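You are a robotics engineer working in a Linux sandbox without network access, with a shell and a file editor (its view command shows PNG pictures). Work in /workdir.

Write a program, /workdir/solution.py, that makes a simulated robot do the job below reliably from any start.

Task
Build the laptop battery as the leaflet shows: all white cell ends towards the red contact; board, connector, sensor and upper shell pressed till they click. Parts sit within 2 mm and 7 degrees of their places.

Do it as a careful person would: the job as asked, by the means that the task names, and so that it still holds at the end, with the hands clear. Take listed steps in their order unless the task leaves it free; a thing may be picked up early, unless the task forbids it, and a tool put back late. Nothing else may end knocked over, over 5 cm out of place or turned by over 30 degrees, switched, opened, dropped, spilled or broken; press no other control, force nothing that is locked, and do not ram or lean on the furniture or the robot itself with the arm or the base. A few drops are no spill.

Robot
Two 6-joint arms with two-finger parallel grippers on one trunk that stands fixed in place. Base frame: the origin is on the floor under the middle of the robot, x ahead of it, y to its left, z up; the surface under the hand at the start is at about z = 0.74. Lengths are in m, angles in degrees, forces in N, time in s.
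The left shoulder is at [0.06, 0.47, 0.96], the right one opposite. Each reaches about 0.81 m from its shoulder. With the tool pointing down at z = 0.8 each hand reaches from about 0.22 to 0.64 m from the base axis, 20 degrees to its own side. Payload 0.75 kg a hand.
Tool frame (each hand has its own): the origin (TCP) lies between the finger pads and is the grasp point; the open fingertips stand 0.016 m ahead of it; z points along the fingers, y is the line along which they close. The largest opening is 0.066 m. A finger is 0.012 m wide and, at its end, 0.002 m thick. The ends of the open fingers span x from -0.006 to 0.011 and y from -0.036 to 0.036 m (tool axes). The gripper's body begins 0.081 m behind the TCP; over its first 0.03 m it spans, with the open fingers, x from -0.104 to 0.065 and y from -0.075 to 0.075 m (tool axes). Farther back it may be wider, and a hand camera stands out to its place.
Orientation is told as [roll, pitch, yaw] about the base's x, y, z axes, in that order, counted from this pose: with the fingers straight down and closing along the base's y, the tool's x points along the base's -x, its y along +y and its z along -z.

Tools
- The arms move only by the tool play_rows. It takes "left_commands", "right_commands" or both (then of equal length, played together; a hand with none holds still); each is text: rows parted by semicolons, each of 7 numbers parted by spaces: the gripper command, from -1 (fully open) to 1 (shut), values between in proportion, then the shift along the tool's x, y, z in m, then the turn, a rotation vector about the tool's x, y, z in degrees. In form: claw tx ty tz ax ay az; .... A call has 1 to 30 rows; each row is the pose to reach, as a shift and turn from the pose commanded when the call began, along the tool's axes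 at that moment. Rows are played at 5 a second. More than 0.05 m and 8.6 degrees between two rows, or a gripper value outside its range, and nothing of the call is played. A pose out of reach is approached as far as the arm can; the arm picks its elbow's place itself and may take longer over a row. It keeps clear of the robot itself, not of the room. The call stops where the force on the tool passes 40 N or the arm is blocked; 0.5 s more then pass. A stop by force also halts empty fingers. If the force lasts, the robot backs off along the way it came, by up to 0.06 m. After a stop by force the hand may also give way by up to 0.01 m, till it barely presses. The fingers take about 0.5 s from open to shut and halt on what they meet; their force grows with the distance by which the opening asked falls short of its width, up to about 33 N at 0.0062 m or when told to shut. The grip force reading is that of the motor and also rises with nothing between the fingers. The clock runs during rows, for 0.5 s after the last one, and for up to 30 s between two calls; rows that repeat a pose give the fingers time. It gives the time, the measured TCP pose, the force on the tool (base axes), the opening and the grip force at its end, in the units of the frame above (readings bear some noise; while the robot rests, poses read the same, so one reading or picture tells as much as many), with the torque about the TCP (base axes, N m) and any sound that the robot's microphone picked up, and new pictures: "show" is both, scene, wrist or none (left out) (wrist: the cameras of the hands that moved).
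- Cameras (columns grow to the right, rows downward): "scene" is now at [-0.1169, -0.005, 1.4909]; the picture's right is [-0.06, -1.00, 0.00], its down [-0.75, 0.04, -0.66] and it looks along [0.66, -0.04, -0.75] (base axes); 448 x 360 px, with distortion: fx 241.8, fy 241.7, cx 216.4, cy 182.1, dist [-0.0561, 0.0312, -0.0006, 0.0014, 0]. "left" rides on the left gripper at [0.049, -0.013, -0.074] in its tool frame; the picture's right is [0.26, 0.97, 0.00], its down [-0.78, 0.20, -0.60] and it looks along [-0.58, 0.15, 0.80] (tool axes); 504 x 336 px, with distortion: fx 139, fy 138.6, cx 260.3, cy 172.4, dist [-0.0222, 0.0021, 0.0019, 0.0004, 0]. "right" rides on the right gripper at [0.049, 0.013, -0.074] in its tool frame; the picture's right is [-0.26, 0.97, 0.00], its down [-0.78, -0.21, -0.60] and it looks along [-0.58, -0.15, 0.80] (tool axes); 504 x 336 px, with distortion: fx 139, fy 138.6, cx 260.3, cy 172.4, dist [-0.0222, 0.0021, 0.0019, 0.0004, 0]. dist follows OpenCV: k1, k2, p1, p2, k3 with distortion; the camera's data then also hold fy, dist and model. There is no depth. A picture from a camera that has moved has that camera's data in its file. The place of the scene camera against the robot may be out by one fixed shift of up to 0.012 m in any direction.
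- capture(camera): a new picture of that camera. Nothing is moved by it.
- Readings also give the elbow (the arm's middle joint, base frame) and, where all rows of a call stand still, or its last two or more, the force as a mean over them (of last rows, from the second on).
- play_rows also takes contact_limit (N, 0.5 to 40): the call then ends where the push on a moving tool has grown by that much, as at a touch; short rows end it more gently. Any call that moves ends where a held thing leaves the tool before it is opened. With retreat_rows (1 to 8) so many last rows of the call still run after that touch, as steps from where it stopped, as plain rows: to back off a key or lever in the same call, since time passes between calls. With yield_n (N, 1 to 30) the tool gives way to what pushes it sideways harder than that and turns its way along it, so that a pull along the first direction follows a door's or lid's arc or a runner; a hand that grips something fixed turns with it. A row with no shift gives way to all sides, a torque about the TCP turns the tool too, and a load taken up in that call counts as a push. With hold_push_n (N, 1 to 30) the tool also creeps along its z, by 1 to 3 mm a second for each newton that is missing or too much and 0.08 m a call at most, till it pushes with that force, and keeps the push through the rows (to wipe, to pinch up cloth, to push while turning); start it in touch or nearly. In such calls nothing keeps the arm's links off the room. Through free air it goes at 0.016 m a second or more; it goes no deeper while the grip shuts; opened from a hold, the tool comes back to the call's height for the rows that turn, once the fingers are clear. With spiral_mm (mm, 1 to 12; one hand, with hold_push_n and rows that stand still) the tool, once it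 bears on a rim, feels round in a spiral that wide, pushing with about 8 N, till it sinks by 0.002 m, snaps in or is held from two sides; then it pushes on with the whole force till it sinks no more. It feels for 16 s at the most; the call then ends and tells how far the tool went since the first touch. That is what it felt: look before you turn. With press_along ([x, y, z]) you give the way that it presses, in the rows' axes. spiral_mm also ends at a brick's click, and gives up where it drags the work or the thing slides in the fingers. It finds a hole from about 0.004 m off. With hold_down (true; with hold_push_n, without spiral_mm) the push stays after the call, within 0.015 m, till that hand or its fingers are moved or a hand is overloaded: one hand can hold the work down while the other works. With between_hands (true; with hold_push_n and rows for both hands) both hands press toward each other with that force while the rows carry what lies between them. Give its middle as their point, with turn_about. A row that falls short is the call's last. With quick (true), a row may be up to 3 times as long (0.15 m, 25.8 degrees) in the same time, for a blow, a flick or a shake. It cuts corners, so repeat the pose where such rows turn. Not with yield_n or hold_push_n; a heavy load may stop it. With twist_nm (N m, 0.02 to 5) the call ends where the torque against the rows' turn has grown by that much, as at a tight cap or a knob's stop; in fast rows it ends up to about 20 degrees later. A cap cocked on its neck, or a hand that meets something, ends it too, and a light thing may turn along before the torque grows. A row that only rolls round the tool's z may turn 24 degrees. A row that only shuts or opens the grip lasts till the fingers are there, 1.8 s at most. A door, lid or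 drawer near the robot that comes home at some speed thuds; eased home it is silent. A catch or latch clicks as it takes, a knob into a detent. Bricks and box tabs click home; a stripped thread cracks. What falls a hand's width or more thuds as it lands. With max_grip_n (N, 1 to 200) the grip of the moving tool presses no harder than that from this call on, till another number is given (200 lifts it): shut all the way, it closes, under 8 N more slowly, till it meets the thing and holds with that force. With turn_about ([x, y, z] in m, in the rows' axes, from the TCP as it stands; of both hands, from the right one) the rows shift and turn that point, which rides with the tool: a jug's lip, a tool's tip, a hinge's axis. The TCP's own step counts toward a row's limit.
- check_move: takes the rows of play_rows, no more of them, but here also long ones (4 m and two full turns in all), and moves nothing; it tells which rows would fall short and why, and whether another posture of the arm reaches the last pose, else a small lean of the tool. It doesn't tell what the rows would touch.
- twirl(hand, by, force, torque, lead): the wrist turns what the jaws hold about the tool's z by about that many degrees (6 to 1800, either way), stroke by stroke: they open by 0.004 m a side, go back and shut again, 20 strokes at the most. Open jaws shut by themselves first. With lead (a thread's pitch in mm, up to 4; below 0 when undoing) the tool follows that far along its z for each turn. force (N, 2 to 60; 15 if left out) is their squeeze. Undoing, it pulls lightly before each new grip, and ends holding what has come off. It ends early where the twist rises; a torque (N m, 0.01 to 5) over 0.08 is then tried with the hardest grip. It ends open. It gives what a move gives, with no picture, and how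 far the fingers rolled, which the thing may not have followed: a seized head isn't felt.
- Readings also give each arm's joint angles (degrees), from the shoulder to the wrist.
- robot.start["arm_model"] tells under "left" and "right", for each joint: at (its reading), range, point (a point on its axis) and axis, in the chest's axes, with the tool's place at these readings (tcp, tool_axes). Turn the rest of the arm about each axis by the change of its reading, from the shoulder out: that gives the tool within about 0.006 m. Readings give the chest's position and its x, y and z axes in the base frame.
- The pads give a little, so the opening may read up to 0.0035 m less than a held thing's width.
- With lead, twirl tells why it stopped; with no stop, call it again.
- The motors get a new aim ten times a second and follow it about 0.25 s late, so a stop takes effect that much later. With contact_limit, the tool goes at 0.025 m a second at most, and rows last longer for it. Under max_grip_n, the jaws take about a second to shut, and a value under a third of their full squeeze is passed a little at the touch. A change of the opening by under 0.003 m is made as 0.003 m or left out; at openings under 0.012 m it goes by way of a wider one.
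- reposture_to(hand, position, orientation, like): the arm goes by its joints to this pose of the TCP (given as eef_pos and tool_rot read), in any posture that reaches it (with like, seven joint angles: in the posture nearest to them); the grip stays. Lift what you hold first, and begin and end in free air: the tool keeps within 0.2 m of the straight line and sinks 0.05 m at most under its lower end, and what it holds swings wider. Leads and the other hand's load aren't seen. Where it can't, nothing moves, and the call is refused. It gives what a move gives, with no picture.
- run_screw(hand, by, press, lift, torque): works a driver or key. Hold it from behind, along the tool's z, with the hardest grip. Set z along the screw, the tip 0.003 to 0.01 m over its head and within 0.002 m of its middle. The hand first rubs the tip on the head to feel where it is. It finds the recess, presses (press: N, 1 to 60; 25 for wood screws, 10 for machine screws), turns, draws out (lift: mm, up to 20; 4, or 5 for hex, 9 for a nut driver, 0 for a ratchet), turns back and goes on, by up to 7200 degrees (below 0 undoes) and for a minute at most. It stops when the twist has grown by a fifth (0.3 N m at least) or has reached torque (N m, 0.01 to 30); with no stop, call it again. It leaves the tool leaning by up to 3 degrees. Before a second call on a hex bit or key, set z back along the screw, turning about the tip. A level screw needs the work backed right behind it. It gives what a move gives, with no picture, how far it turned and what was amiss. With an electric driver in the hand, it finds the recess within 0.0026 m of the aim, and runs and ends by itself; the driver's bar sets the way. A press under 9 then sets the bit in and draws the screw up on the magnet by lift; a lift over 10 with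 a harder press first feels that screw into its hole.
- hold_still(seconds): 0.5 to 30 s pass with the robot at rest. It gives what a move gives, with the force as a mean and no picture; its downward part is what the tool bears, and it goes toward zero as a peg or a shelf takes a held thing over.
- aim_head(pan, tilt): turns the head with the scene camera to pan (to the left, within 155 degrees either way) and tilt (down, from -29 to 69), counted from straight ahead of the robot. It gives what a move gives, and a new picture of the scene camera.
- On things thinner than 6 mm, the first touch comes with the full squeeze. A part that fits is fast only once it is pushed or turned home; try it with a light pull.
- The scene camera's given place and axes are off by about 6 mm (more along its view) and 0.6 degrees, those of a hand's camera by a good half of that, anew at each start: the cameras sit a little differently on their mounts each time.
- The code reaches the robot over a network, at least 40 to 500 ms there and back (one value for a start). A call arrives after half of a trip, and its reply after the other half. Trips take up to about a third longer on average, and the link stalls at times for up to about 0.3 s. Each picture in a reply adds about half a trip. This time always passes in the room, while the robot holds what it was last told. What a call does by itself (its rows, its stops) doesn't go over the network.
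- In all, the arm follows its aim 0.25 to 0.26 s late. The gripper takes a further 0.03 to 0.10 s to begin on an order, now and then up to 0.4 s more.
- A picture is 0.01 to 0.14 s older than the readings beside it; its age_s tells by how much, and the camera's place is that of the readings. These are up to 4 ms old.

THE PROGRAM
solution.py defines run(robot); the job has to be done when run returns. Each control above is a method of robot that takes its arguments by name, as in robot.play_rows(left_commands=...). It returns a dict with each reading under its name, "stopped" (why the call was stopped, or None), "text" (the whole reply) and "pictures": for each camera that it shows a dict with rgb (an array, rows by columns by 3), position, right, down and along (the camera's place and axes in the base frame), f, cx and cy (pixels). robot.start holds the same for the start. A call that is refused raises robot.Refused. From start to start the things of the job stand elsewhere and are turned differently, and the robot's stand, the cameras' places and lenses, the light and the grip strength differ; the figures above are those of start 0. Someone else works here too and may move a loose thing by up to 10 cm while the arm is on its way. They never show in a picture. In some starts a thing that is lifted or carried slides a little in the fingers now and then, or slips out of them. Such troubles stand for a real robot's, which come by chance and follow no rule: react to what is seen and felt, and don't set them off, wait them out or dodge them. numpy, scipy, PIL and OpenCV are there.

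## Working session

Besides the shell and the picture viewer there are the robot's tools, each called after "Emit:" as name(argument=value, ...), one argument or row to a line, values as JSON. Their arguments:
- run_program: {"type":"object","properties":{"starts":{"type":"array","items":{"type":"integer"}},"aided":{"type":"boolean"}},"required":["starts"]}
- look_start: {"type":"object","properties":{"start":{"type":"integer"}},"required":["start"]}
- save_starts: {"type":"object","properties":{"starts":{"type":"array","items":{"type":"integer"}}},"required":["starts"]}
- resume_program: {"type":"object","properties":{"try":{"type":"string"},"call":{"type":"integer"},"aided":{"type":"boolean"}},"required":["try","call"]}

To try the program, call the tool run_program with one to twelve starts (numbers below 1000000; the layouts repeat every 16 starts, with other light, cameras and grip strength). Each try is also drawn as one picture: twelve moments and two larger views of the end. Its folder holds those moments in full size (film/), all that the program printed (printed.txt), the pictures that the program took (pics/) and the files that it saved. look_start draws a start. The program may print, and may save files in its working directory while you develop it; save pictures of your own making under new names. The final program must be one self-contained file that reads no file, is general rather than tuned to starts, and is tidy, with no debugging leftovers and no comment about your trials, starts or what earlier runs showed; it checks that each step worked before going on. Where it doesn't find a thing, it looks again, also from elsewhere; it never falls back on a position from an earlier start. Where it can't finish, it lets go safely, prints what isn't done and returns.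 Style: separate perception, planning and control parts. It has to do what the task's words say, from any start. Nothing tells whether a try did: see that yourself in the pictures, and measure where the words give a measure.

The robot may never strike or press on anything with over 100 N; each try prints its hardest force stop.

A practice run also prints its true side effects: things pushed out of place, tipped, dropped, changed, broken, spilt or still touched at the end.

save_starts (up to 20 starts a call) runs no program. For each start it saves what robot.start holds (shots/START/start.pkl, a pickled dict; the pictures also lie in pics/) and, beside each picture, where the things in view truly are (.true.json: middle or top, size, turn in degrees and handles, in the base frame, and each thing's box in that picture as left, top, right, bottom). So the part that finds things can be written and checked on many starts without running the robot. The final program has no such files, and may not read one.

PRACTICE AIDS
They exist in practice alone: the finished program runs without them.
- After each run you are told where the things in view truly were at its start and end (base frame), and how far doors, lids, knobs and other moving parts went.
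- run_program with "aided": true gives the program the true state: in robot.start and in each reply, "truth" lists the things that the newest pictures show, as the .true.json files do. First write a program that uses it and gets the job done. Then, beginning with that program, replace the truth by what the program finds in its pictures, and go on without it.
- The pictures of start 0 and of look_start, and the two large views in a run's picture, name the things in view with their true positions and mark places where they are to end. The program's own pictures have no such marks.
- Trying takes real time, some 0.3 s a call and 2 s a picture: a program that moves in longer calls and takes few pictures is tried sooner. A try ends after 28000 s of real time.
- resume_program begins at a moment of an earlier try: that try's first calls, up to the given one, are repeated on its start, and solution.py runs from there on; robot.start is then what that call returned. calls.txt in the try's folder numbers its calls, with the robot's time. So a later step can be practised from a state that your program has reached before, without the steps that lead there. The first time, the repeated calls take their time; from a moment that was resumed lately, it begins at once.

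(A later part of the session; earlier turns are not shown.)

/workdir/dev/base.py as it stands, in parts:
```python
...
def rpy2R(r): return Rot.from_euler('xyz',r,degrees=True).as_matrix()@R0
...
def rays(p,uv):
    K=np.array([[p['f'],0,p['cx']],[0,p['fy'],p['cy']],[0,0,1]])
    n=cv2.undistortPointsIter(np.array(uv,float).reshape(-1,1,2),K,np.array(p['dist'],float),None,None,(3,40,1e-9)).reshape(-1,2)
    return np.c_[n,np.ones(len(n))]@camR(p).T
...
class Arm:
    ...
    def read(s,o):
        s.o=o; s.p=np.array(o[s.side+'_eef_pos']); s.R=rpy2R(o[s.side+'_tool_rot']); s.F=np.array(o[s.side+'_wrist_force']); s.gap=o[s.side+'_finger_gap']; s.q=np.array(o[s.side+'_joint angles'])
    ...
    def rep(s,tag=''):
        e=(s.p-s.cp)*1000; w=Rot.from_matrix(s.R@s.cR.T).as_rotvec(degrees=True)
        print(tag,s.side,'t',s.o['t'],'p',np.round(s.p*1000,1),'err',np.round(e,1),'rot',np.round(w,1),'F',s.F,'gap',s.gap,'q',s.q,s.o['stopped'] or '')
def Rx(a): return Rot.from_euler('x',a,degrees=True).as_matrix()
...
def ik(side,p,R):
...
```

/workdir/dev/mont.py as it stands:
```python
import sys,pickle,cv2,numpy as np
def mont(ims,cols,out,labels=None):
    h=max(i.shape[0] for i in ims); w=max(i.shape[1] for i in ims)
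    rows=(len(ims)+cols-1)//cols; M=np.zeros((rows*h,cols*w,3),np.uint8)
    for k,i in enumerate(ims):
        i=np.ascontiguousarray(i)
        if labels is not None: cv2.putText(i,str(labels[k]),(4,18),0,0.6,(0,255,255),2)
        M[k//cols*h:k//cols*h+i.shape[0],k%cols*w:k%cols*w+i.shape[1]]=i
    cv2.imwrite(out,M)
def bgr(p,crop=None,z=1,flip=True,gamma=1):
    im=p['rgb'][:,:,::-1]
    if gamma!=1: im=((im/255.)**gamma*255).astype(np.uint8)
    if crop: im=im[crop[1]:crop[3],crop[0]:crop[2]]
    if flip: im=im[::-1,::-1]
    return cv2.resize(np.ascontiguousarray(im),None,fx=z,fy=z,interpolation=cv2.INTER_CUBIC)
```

View /workdir/v/a.png

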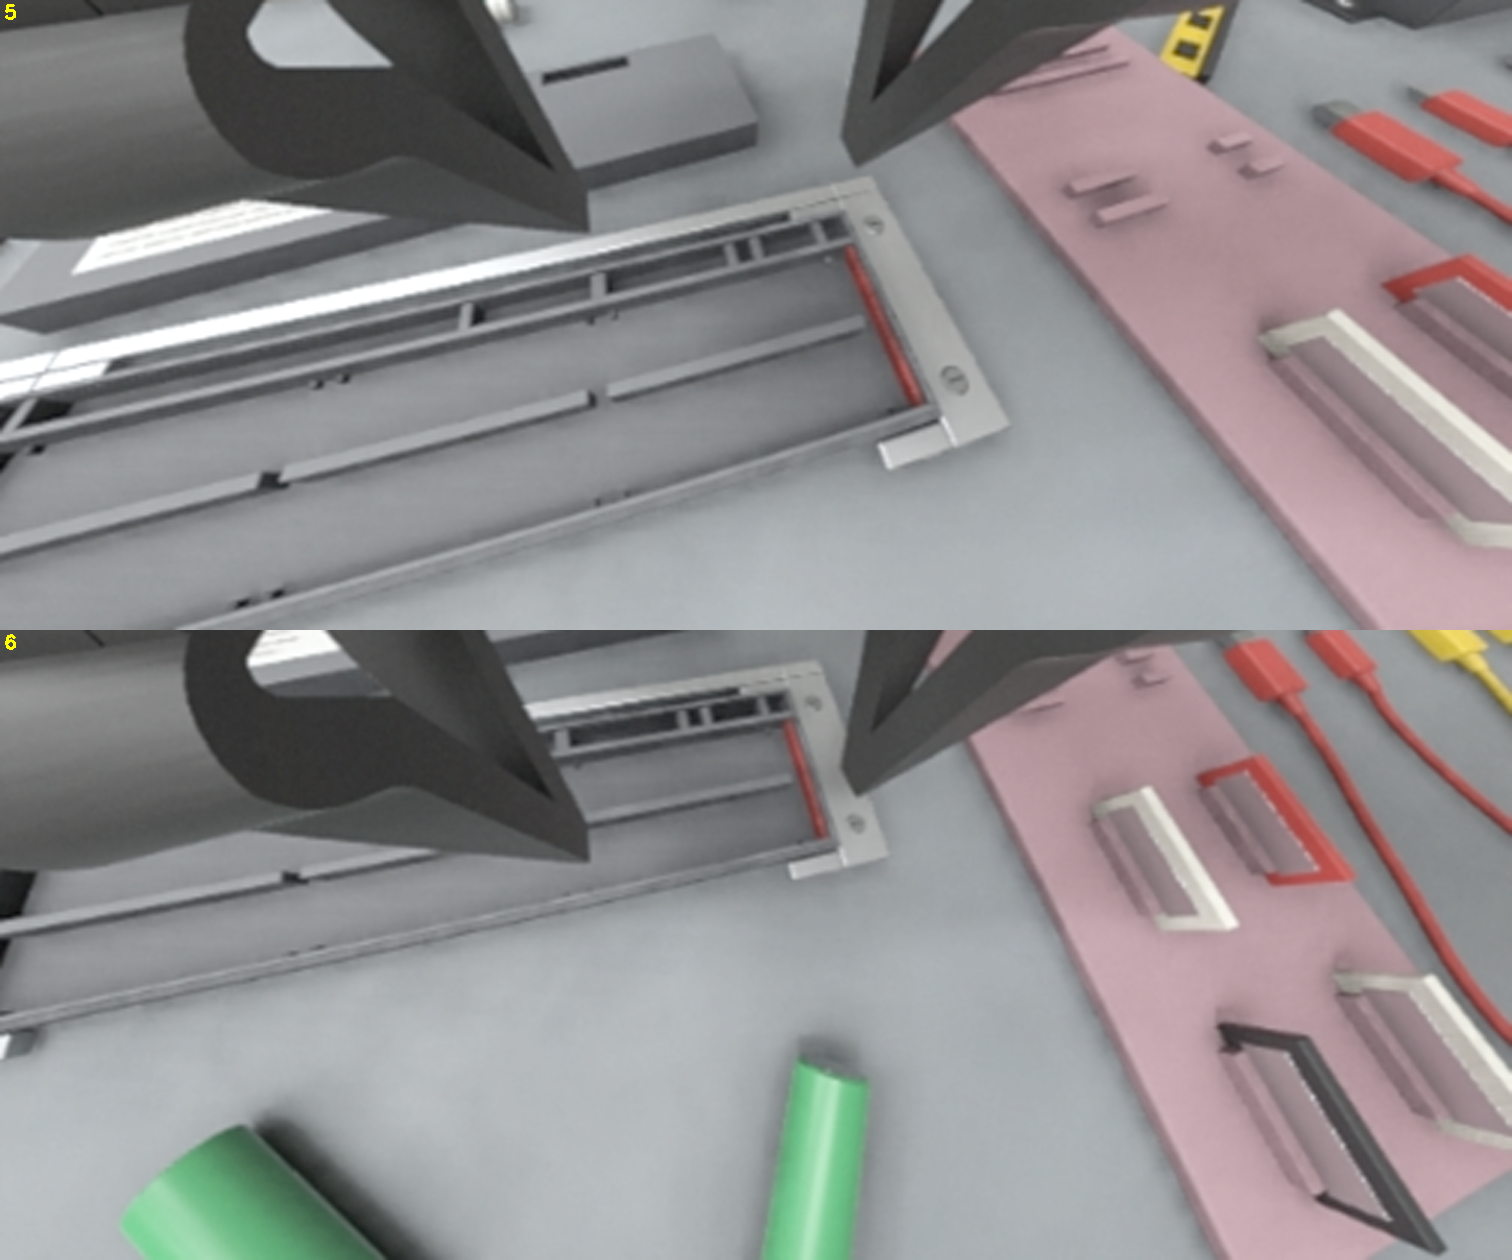

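View /workdir/v/c.png

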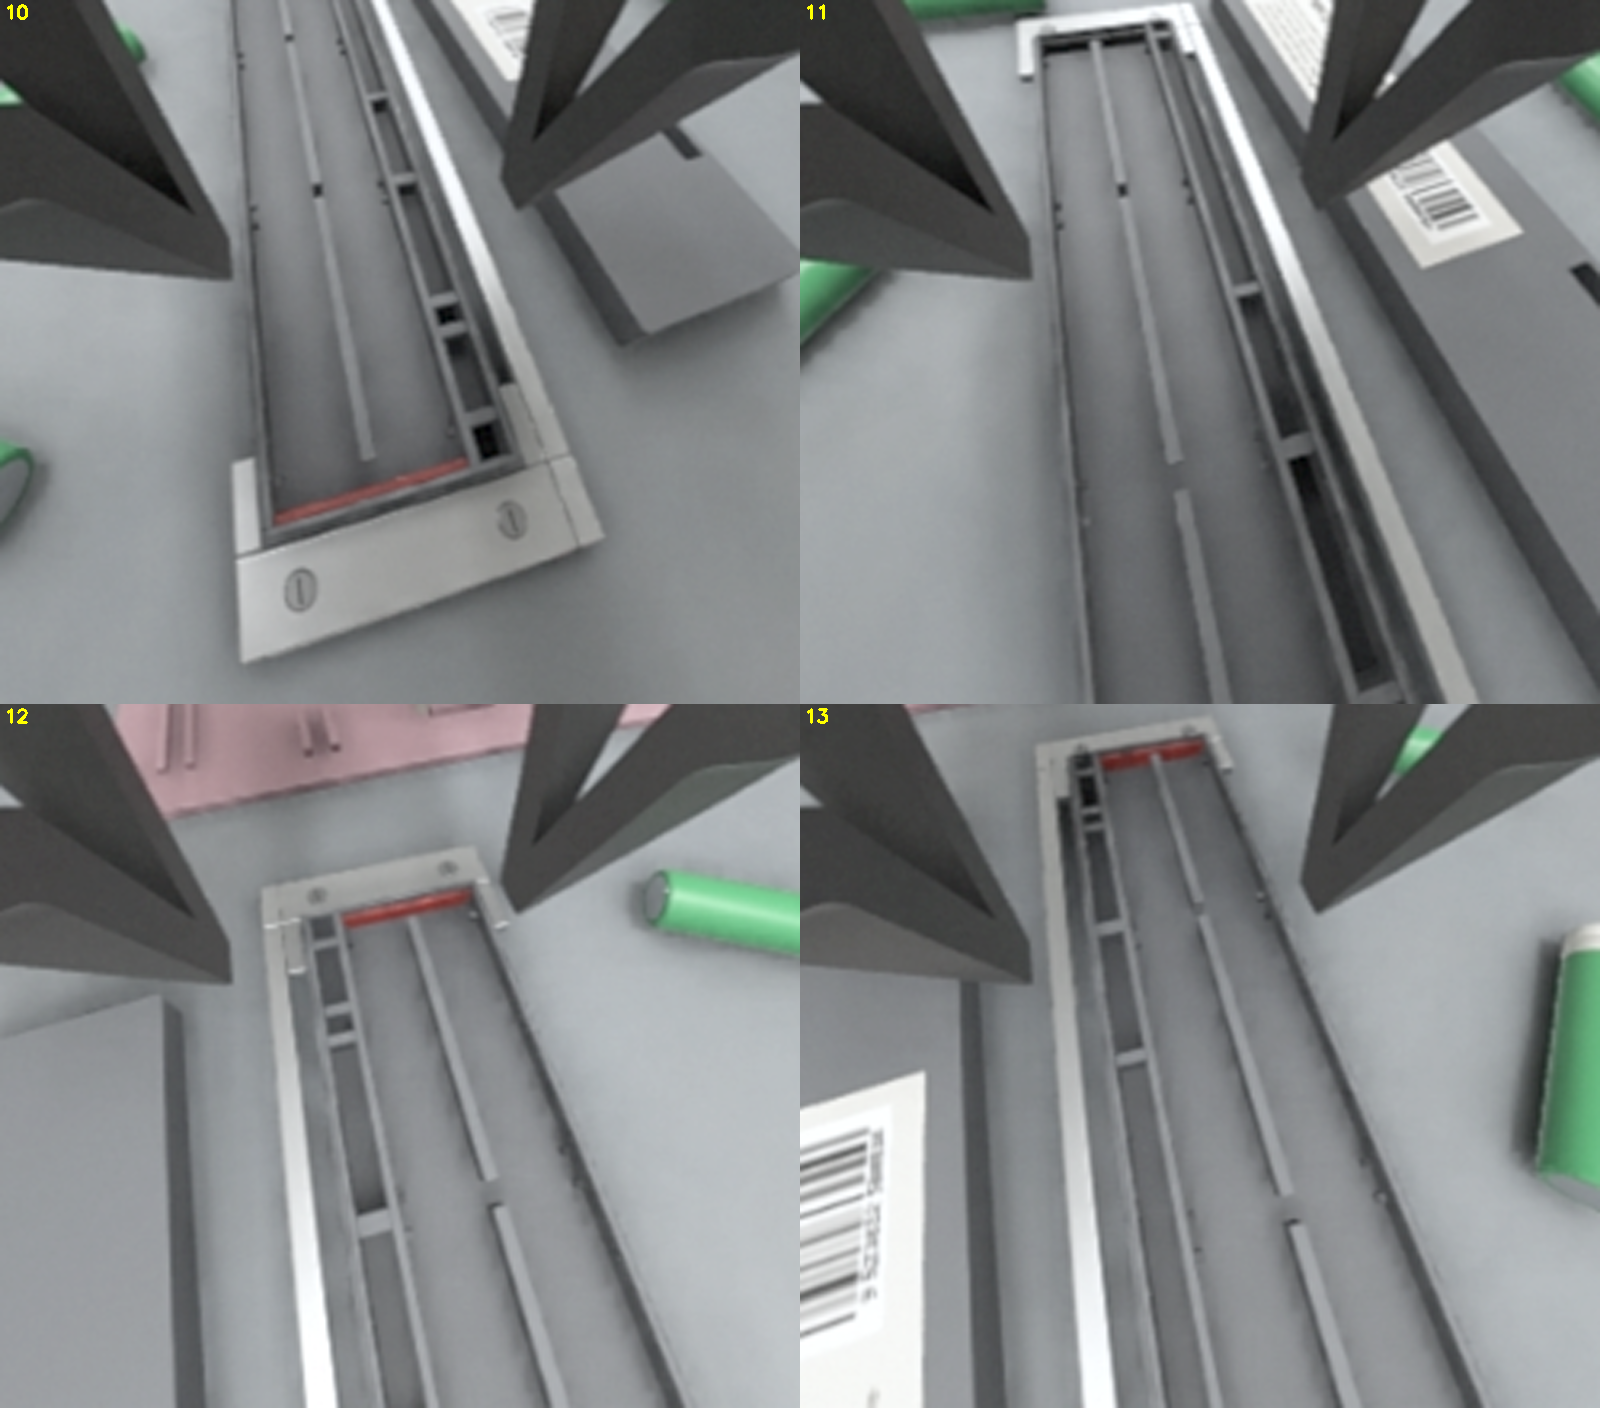

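```bash
cd /workdir; python3 - <<'E'
import sys; sys.path.insert(0,'dev')
from mont import *
D=pickle.load(open('runs/004_start2/D.pkl','rb'))
mont([bgr(D[k][1]['pictures']['right'],crop=(110,0,400,200),z=2.7,gamma=0.8) for k in (14,15,16,17,18,19)],2,'v/c.png',(14,15,16,17,18,19))
E
```

```text
(no output)
```

View /workdir/v/c.png

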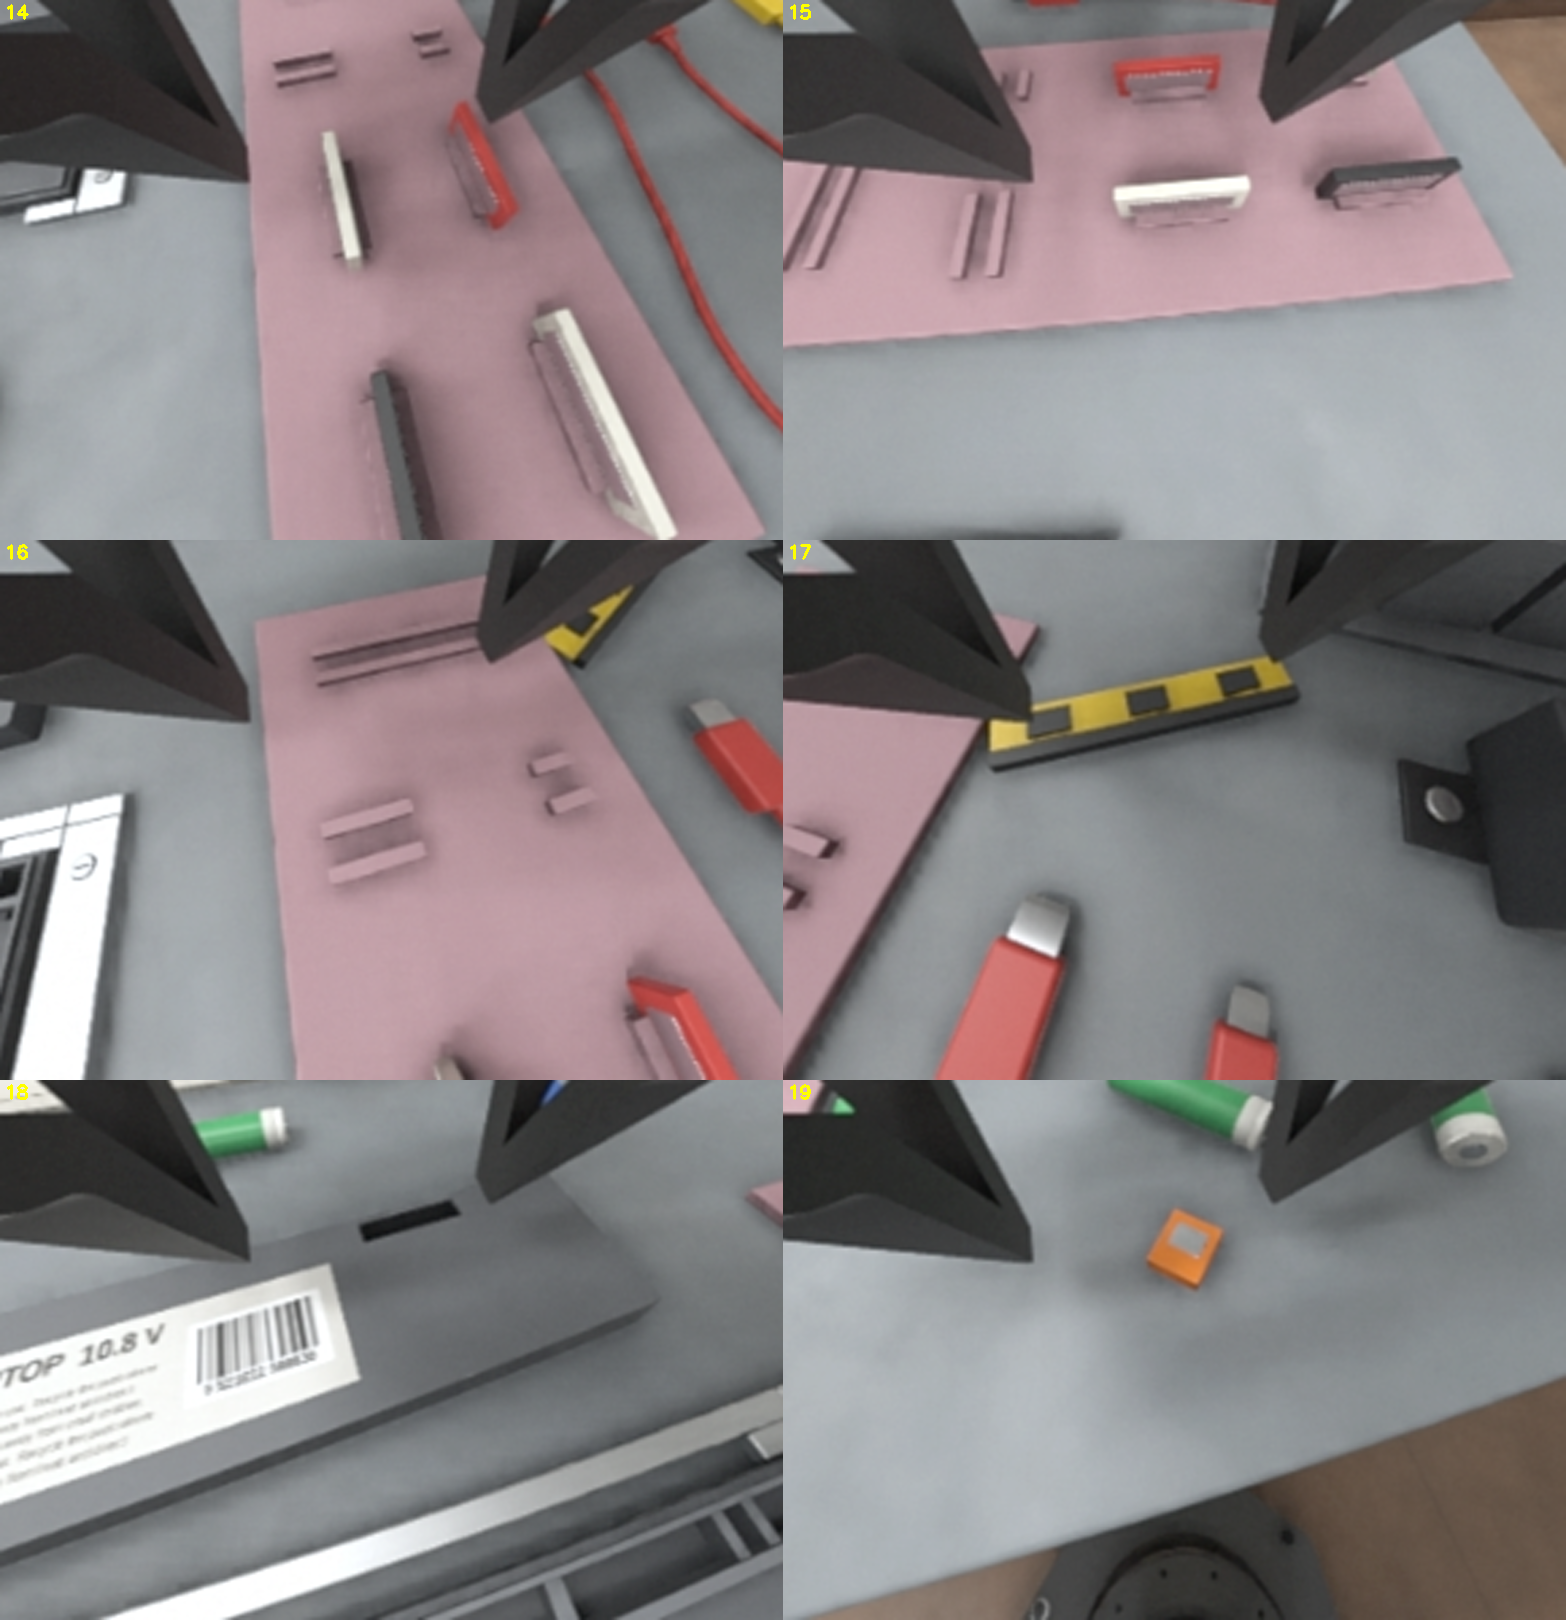

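View /workdir/runs/004_start2/film.png

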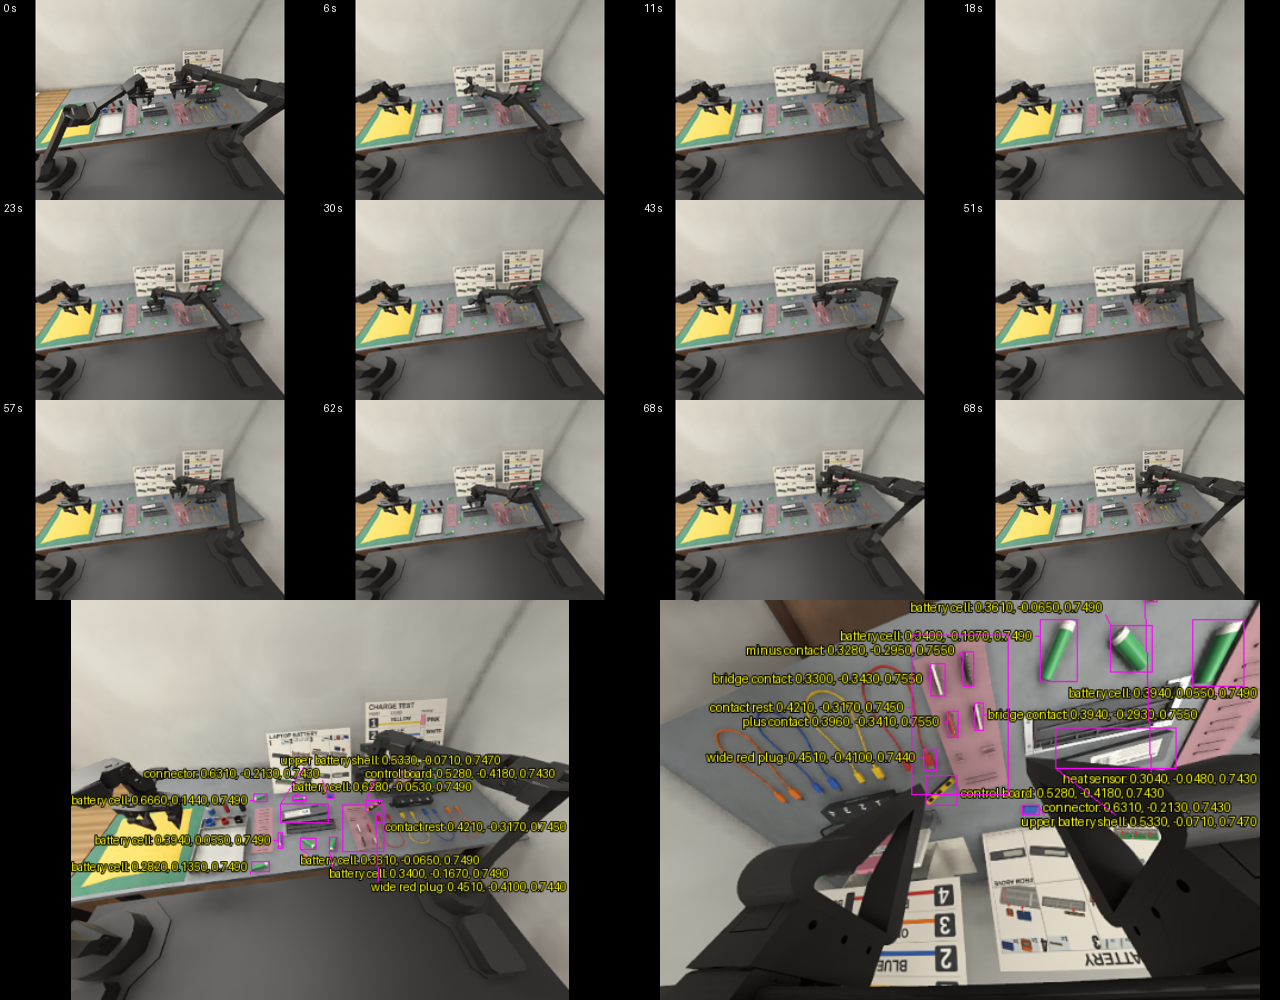

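```bash
cd /workdir; python3 - <<'E'
import sys; sys.path.insert(0,'dev')
from base import *
D=pickle.load(open('runs/004_start2/D.pkl','rb'))
def uv(k,X,Y):
    X-= (k%2)*756; Y-=(k//2)*504
    return [503-X/1.5,335-Y/1.5]
def tri(obs):
    A=np.zeros((3,3));b=np.zeros(3)
    for k,X,Y in obs:
        p=D[k][1]['pictures']['right']; d=rays(p,[uv(k,X,Y)])[0]; d/=np.linalg.norm(d); M=np.eye(3)-np.outer(d,d); A+=M;b+=M@p['position']
    return np.linalg.solve(A,b).round(3)
print('sensor in 4',tri([(0,692,93),(1,1280,239),(2,503,650),(3,1167,757),(4,397,1172)]))
print('board in 3',tri([(0,510,128),(1,1128,252),(2,362,670),(4,261,1191)]))
print('six',tri([(0,370,229),(1,988,370),(3,871,885)]))
print('2',tri([(0,362,127),(2,245,660)]))
print('corner',tri([(2,720,870),(4,540,1405)]))
print('tr',tri([(1,1272,150),(3,1180,667),(4,410,1105)]))
E
```

```text
sensor in 4 [ 0.788 -0.314  0.904]
board in 3 [ 0.793 -0.181  0.915]
six [ 0.755 -0.049  0.85 ]
2 [ 0.828 -0.053  0.962]
corner [ 0.693 -0.353  0.738]
tr [ 0.84  -0.355  0.992]
```

```bash
cd /workdir; cat > dev/e1.py <<'E'
def run(robot):
    L=Arm(robot,'left'); R=Arm(robot,'right')
    L.go([0.3,0.35,1.03]); L.rep()
    D=[]
    def shot(A,tag):
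        o=robot.capture(camera=A.side); D.append((tag,o,A.o)); A.rep(tag+str(len(D)-1))
        return o
    def go(p,r,tag=None,A=R):
        q=ik(A.side,p,rpy2R(r))
        if q is None or q[1]>69: print('unreach',p,r); return
        A.go(p,rpy2R(r),hold=2)
        if tag: shot(A,tag)
    n=np.array([-.866,0,.5]); up=np.array([.5,0,.866])
    go([0.65,-0.28,0.95],[0,-60,0])
    for y,yaw in((-0.30,0),(-0.2,10),(-0.10,20)):
        go(np.array([0.785,y,0.895])+n*0.032+up*0.025,[0,-65,yaw],'leaf')
        go(np.array([0.785,y,0.895])+n*0.032+up*0.055,[0,-65,yaw],'leaf')
    go([0.65,-0.15,0.88],[0,-60,10])
    go([0.63,-0.213,0.80],[0,-25,20])
    go([0.635,-0.213,0.768],[0,-25,20],'conn')
    go([0.635,-0.213,0.80],[0,-25,20])
    go([0.60,-0.213,0.80],[0,-20,20])
    A=R
    for yaw in (100,-70):
        Rm=Rot.from_rotvec(np.array([.41,-.91,0])*22,degrees=True).as_matrix()@rpy2R([0,0,yaw])
        A.go([0.63,-0.213,0.82],Rm)
        A.go(np.array([0.63,-0.213,0.775])-Rm[:,0]*0.005,Rm,hold=2); shot(A,'conn')
        A.go([0.63,-0.213,0.82])
    go([0.4,-0.3,1.0],[0,0,0])
    go([0.62,0.05,0.9],[0,-60,-25],A=L)
    go(np.array([0.73,0.0,0.80])+n*0.035+up*0.03,[0,-65,-25],'leaf',A=L)
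    go([0.62,0.05,0.9],[0,-60,-25],A=L)
    pickle.dump(D,open('D.pkl','wb'))
E
cat dev/base.py dev/e1.py > solution.py
```

```text
(no output)
```

Emit:
run_program(
  starts=[2],
)

```text
start 2: the program ran to its end; ended at 40 s after 27 calls; force stops 0; side effects: none; picture: runs/005_start2/film.png
truly, at the start (base frame, m): minus contact middle [0.328, -0.295, 0.755], turned -89.0 degrees; bridge contact middle [0.33, -0.343, 0.755], turned -89.0 degrees; bridge contact middle [0.394, -0.293, 0.755], turned -89.0 degrees; plus contact middle [0.396, -0.341, 0.755], turned -89.0 degrees; battery cell middle [0.394, 0.055, 0.749], turned 179.0 degrees; battery cell middle [0.282, 0.135, 0.749], turned -77.0 degrees; battery cell middle [0.361, -0.065, 0.749], turned -135.0 degrees; battery cell middle [0.628, -0.053, 0.749], turned -88.0 degrees; battery cell middle [0.34, -0.167, 0.749], turned 152.0 degrees; battery cell middle [0.666, 0.144, 0.749], turned 116.0 degrees; control board middle [0.528, -0.418, 0.743], turned 120.0 degrees; connector middle [0.631, -0.213, 0.743], turned -105.0 degrees; heat sensor middle [0.304, -0.048, 0.743], turned 49.0 degrees; upper battery shell middle [0.533, -0.071, 0.747], turned -86.0 degrees; lower battery shell middle [0.448, -0.09, 0.746], turned -90.0 degrees; cell rest middle [0.467, 0.124, 0.745], turned -91.0 degrees
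truly, at the end (base frame, m): minus contact middle [0.328, -0.295, 0.755], turned -89.0 degrees; bridge contact middle [0.33, -0.343, 0.755], turned -89.0 degrees; bridge contact middle [0.394, -0.293, 0.755], turned -89.0 degrees; plus contact middle [0.396, -0.341, 0.755], turned -89.0 degrees; battery cell middle [0.394, 0.055, 0.749], turned 179.0 degrees; battery cell middle [0.282, 0.135, 0.749], turned -77.0 degrees; battery cell middle [0.361, -0.065, 0.749], turned -135.0 degrees; battery cell middle [0.628, -0.053, 0.749], turned -88.0 degrees; battery cell middle [0.34, -0.167, 0.749], turned 152.0 degrees; battery cell middle [0.666, 0.144, 0.749], turned 116.0 degrees; control board middle [0.528, -0.418, 0.743], turned 120.0 degrees; connector middle [0.631, -0.213, 0.743], turned -105.0 degrees; heat sensor middle [0.304, -0.048, 0.743], turned 49.0 degrees; upper battery shell middle [0.533, -0.071, 0.747], turned -86.0 degrees; swab tube middle [0.598, 0.225, 0.78], turned -90.0 degrees; cell rest middle [0.467, 0.124, 0.745], turned -91.0 degrees
 left t 2.4 p [ 302.2  349.  1028.3] err [ 2.2 -1.  -1.7] rot [-0.8 -0.1  0.1] F [ 8.  -3.9  2.7] gap 0.066 q [ 26.4 -16.    0.  113.    0.2  83.5  26.3] 
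leaf0 right t 6.9 p [ 768.4 -299.6  930.8] err [-1.4  0.4 -1.9] rot [ 0.3  0.6 -0.2] F [-6.4 -3.   4.5] gap 0.066 q [ 17.9  50.2   0.   57.2 -60.5  18.6  67.4] 
leaf1 right t 8.3 p [ 784.5 -297.6  956.6] err [-0.3  2.4 -2. ] rot [0.4 0.5 0.1] F [-17.5  -5.8   1.2] gap 0.066 q [ 17.5  52.8   0.   47.  -43.7  22.7  49.4] 
leaf2 right t 10.0 p [ 769.3 -200.   929.4] err [-0.5  0.  -3.2] rot [-0.1  0.6 -0.1] F [-15.9  -9.5   3.3] gap 0.066 q [ 24.2  58.6   0.   40.9 -38.4  21.1  42.7] 
leaf3 right t 11.3 p [ 785.2 -199.6  961.3] err [0.4 0.4 2.7] rot [0.4 0.1 0. ] F [0.1 1.4 3.8] gap 0.066 q [ 23.5  65.1   0.   22.3 -24.2  30.5  27.3] 
unreach [ 0.769788 -0.1       0.93265 ] [0, -65, 20]
unreach [ 0.784788 -0.1       0.95863 ] [0, -65, 20]
conn4 right t 16.7 p [ 633.6 -210.2  767.8] err [-1.4  2.8 -0.2] rot [ 0.1  0.8 -0.1] F [-13.6  -5.3   4.3] gap 0.066 q [24.9 54.8  0.  61.8 -2.8 39.3  6.9] 
conn5 right t 23.4 p [ 628.7 -207.5  777.1] err [-0.4  0.6  1.6] rot [0.  0.6 0.1] F [-7.4 -3.4  3. ] gap 0.066 q [ 24.8  54.6   0.   59.4   0.   44.4 -75.3] 
conn6 right t 31.2 p [ 632.4 -214.1  778.7] err [0.7 3.6 3.8] rot [ 0.3 -0.1 -0.1] F [0.8 1.1 3.4] gap 0.066 q [24.  54.2  0.  60.   0.5 43.6 93.8] 
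unreach [0.71469 0.      0.84348] [0, -65, -25]
```

```bash
cd /workdir; python3 - <<'E'
import sys; sys.path.insert(0,'dev')
from mont import *
D=pickle.load(open('runs/005_start2/D.pkl','rb'))
mont([bgr(D[k][1]['pictures']['right'],crop=(30,20,430,180),z=4,gamma=1) for k in (0,3)],1,'v/a.png',(0,3))
mont([bgr(D[k][1]['pictures']['right'],crop=(200,90,320,190),z=4.5,gamma=0.8) for k in (4,5,6)],3,'v/c.png',(4,5,6))
E
```

```text
(no output)
```

View /workdir/v/a.png

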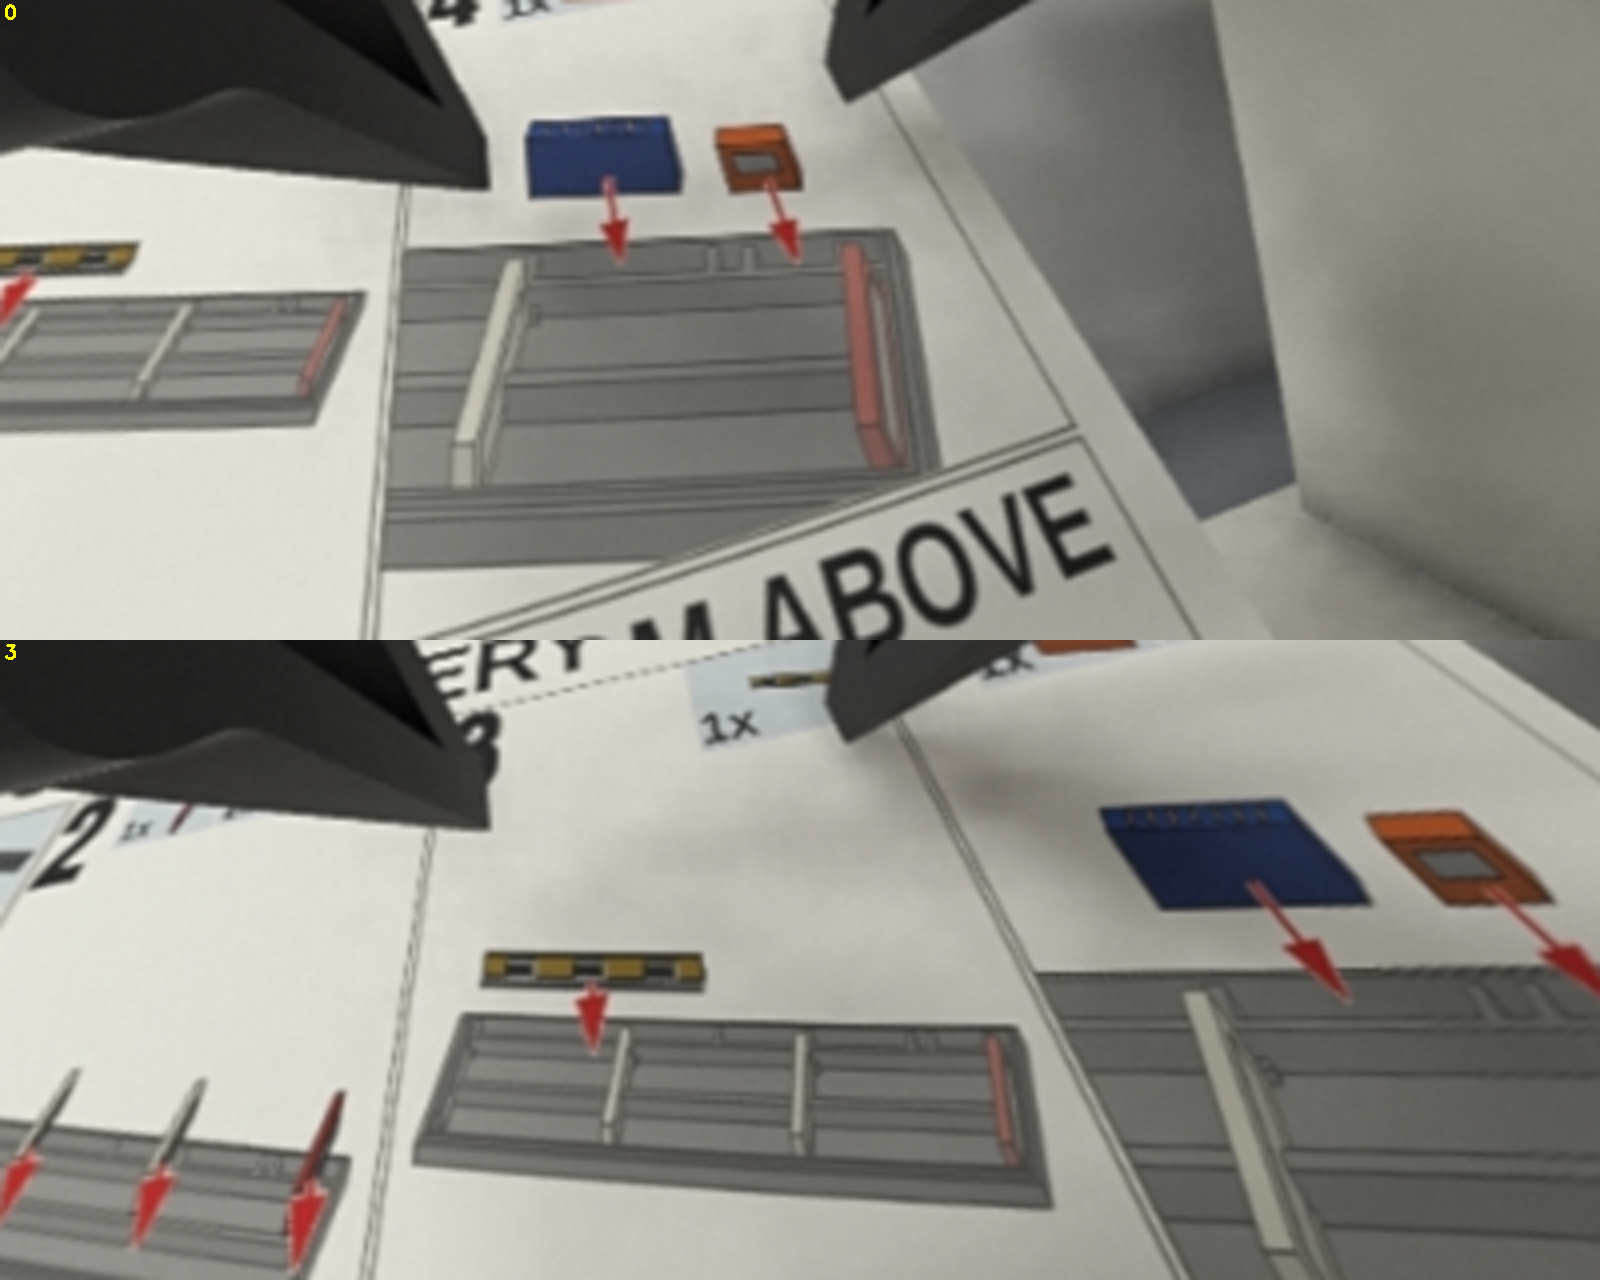

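View /workdir/v/c.png

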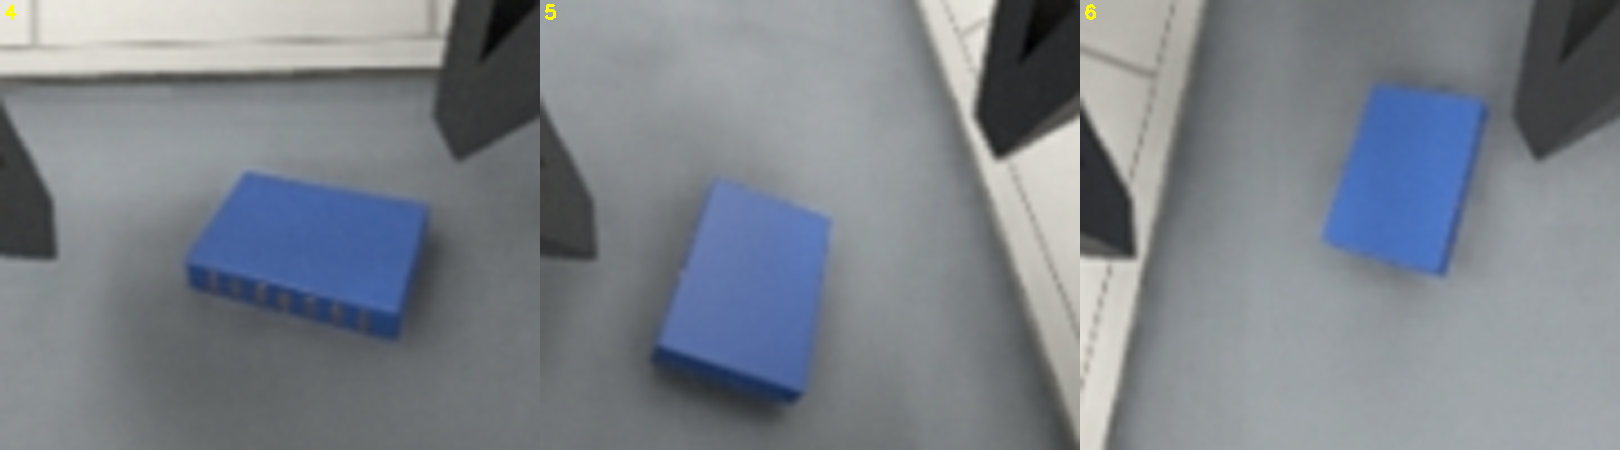

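```bash
cd /workdir; cat > dev/e1.py <<'E'
def run(robot):
    L=Arm(robot,'left'); R=Arm(robot,'right')
    L.go([0.3,0.35,1.03]); L.rep()
    D=[]
    def shot(A,tag):
        o=robot.capture(camera=A.side); D.append((tag,o,A.o,A.side)); A.rep(tag+str(len(D)-1))
        return o
    def go(p,r,tag=None,A=R,g=None):
        Rm=rpy2R(r) if len(np.shape(r))==1 else r
        q=ik(A.side,p,Rm)
        if q is None or q[1]>69: print('unreach',p,r); return
        A.go(p,Rm,hold=2,g=g)
        if tag: shot(A,tag)
    go([0.48,-0.2,0.85],[0,-25,0])
    for y in (-0.195,-0.15,-0.10,-0.05,0.01):
        go([0.50,y,0.785],[0,-25,0],'shell')
    go([0.45,-0.1,0.85],[0,0,0])
    go([0.45,-0.1,0.85],Rx(30)@rpy2R([0,0,90]))
    for y in (0.05,-0.03,-0.09,-0.15):
        go([0.455,y,0.785],Rx(30)@rpy2R([0,0,90]),'shell')
    go([0.45,-0.15,0.85],[0,0,0])
    go([0.45,-0.15,0.85],Rx(-25)@rpy2R([0,0,-90]))
    for y in (-0.23,-0.18):
        go([0.455,y,0.785],Rx(-25)@rpy2R([0,0,-90]),'shell')
    go([0.45,-0.17,0.85],[0,0,-120])
    for y in (-0.17,-0.1):
        go([0.44,y,0.785],[0,0,-130],'shell')
    go([0.45,-0.17,0.85],[0,0,0])
    # stiffness
    go([0.425,-0.24,0.80],[0,0,0],g=1)
    go([0.445,-0.24,0.78],[0,0,0],'press')
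    for z in np.arange(0.77,0.715,-0.004):
        R.go([0.445,-0.24,z],hold=2); R.rep('z%.3f'%z)
        if R.o['stopped']: print(R.o['text']); break
        if abs(z-0.75)<1e-4 or abs(z-0.73)<1e-4 or abs(z-0.718)<1e-4: shot(R,'press')
    R.go([0.445,-0.24,0.78],hold=2); R.rep('up')
    R.go([0.445,-0.24,0.73],hold=2,contact_limit=3); R.rep('cl'); print(R.o['text'])
    R.go(hold=2); R.rep('stay')
    R.go(R.cp+[0,0,0.05],hold=2); R.rep('up')
    R.cp=R.p.copy()
    o=robot.reposture_to(hand='right',position=[0.445,-0.24,0.80],orientation=[0,0,0]); R.read(o); R.cp=np.array([0.445,-0.24,0.80]); R.cR=rpy2R([0,0,0]); R.rep('repost'); print(o['text'])
    for ax in range(3):
        for d in (1,1,1,1,1,1,-1,-1,-1,-1,-1,-1,-1,-1,1,1):
            R.go(R.cp+np.eye(3)[ax]*d*0.001); R.rep('ax%d'%ax)
    go([0.36,-0.02,0.90],[0,0,0],g=-1)
    go([0.36,0.20,0.93],Rx(-60)@rpy2R([0,0,-90]),A=L)
    shot(L,'grip')
    go([0.36,-0.02,0.90],[0,0,90]); shot(L,'grip')
    go([0.36,-0.02,0.90],[0,0,45],g=1); shot(L,'grip')
    D.append(('scene',robot.capture(camera='scene'),R.o,'scene'))
    pickle.dump(D,open('D.pkl','wb'))
E
sed -i 's/^R0=/np.set_printoptions(suppress=True,linewidth=200)\nR0=/' dev/base.py; cat dev/base.py dev/e1.py > solution.py
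```

```text
(no output)
```

Emit:
run_program(
  starts=[2],
)

```text
start 2: the program ran to its end; ended at 115 s after 108 calls; force stops 1, the hardest at 41 N; side effects: none; picture: runs/006_start2/film.png
truly, at the start (base frame, m): minus contact middle [0.328, -0.295, 0.755], turned -89.0 degrees; bridge contact middle [0.33, -0.343, 0.755], turned -89.0 degrees; bridge contact middle [0.394, -0.293, 0.755], turned -89.0 degrees; plus contact middle [0.396, -0.341, 0.755], turned -89.0 degrees; battery cell middle [0.394, 0.055, 0.749], turned 179.0 degrees; battery cell middle [0.282, 0.135, 0.749], turned -77.0 degrees; battery cell middle [0.361, -0.065, 0.749], turned -135.0 degrees; battery cell middle [0.628, -0.053, 0.749], turned -88.0 degrees; battery cell middle [0.34, -0.167, 0.749], turned 152.0 degrees; battery cell middle [0.666, 0.144, 0.749], turned 116.0 degrees; control board middle [0.528, -0.418, 0.743], turned 120.0 degrees; connector middle [0.631, -0.213, 0.743], turned -105.0 degrees; heat sensor middle [0.304, -0.048, 0.743], turned 49.0 degrees; upper battery shell middle [0.533, -0.071, 0.747], turned -86.0 degrees; lower battery shell middle [0.448, -0.09, 0.746], turned -90.0 degrees; cell rest middle [0.467, 0.124, 0.745], turned -91.0 degrees
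truly, at the end (base frame, m): minus contact middle [0.328, -0.295, 0.755], turned -89.0 degrees; bridge contact middle [0.33, -0.343, 0.755], turned -89.0 degrees; bridge contact middle [0.394, -0.293, 0.755], turned -89.0 degrees; plus contact middle [0.396, -0.341, 0.755], turned -89.0 degrees; battery cell middle [0.364, 0.059, 0.749], turned 178.0 degrees; battery cell middle [0.282, 0.135, 0.749], turned -77.0 degrees; battery cell middle [0.361, -0.065, 0.749], turned -135.0 degrees; battery cell middle [0.628, -0.053, 0.749], turned -88.0 degrees; battery cell middle [0.34, -0.167, 0.749], turned 152.0 degrees; battery cell middle [0.666, 0.144, 0.749], turned 116.0 degrees; control board middle [0.528, -0.418, 0.743], turned 120.0 degrees; connector middle [0.631, -0.213, 0.743], turned -105.0 degrees; heat sensor middle [0.304, -0.048, 0.743], turned 49.0 degrees; upper battery shell middle [0.533, -0.071, 0.747], turned -86.0 degrees; lower battery shell middle [0.448, -0.09, 0.746], turned -90.0 degrees; white tray middle [0.418, 0.3, 0.757], turned -90.0 degrees
5.4  0.  52.9 30.8] 
ax2 right t 92.5 p [ 440.6 -242.8  792.2] err [ -4.4  -2.8 -11.8] rot [-0.8  1.3  0. ] F [ 3.8  1.9 -4.1] gap 0.0 q [30.8 33.1  0.  95.4  0.  53.  30.8] 
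ax2 right t 93.3 p [ 440.2 -243.   792.3] err [ -4.8  -3.  -12.7] rot [-0.9  1.4  0. ] F [ 2.7  1.  -3.8] gap 0.0 q [30.8 33.1  0.  95.4  0.  53.2 30.8] 
ax2 right t 94.2 p [ 439.7 -243.2  792.4] err [ -5.3  -3.2 -13.6] rot [-1.   1.5  0. ] F [ 2.5  2.  -5.7] gap 0.0 q [30.8 33.1  0.  95.4  0.  53.4 30.8] 
ax2 right t 95.0 p [ 439.7 -243.2  792.5] err [ -5.3  -3.2 -12.5] rot [-1.   1.5  0. ] F [ 5.9  2.4 -3.6] gap 0.0 q [30.8 33.1  0.  95.4  0.  53.4 30.8] 
ax2 right t 95.7 p [ 439.7 -243.2  792.6] err [ -5.3  -3.2 -11.4] rot [-1.   1.5  0. ] F [ 0.4  0.7 -2.9] gap 0.0 q [30.8 33.1  0.  95.4  0.  53.4 30.8] 
ax2 right t 96.5 p [ 439.8 -243.2  792.7] err [ -5.2  -3.2 -10.3] rot [-0.9  1.5  0. ] F [ 4.4  2.6 -1.6] gap 0.0 q [30.8 33.1  0.  95.4  0.  53.4 30.8] 
ax2 right t 97.3 p [ 440.5 -242.8  792.8] err [-4.5 -2.8 -9.2] rot [-0.8  1.3  0. ] F [ 2.8  1.7 -1.1] gap 0.0 q [30.8 33.1  0.  95.4  0.  53.1 30.8] 
ax2 right t 98.1 p [ 440.7 -242.7  792.8] err [-4.3 -2.7 -8.2] rot [-0.8  1.2  0. ] F [-1.  -1.1  1. ] gap 0.0 q [30.8 33.1  0.  95.4  0.  53.1 30.8] 
ax2 right t 98.9 p [ 441.4 -242.5  793. ] err [-3.6 -2.5 -7. ] rot [-0.7  1.1  0. ] F [0.4 0.4 0.4] gap 0.0 q [30.8 33.1  0.  95.4  0.  52.9 30.8] 
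ax2 right t 99.7 p [ 441.7 -242.3  793. ] err [-3.3 -2.3 -6. ] rot [-0.6  1.   0. ] F [ 0.8 -0.3  0.6] gap 0.0 q [30.8 33.1  0.  95.4  0.  52.8 30.8] 
ax2 right t 100.5 p [ 441.9 -242.1  792.7] err [-3.1 -2.1 -5.3] rot [-0.6  0.8  0. ] F [1.2 0.7 2.7] gap 0.0 q [30.8 33.1  0.  95.4  0.  52.6 30.8] 
ax2 right t 101.5 p [ 441.9 -242.1  792.6] err [-3.1 -2.1 -6.4] rot [-0.6  0.8  0. ] F [-0.1 -0.5  1.4] gap 0.0 q [30.8 33.1  0.  95.4  0.  52.6 30.8] 
ax2 right t 102.2 p [ 441.9 -242.2  792.6] err [-3.1 -2.2 -7.4] rot [-0.6  0.8  0. ] F [-0.5 -1.2  0.3] gap 0.0 q [30.9 33.1  0.  95.4  0.  52.6 30.8] 
grip15 left t 108.4 p [356.7 200.7 930.2] err [-3.3  0.7  0.2] rot [-0.6  0.1  0.1] F [-6.8  1.3  2.3] gap 0.066 q [  17.8    9.1    0.   127.8   80.3   57.3 -129.1] 
grip16 left t 108.4 p [356.7 200.7 930.2] err [-3.3  0.7  0.2] rot [-0.6  0.1  0.1] F [-6.8  1.3  2.3] gap 0.066 q [  17.8    9.1    0.   127.8   80.3   57.3 -129.1] 
grip17 left t 108.4 p [356.7 200.7 930.2] err [-3.3  0.7  0.2] rot [-0.6  0.1  0.1] F [-6.8  1.3  2.3] gap 0.066 q [  17.8    9.1    0.   127.8   80.3   57.3 -129.1]
```

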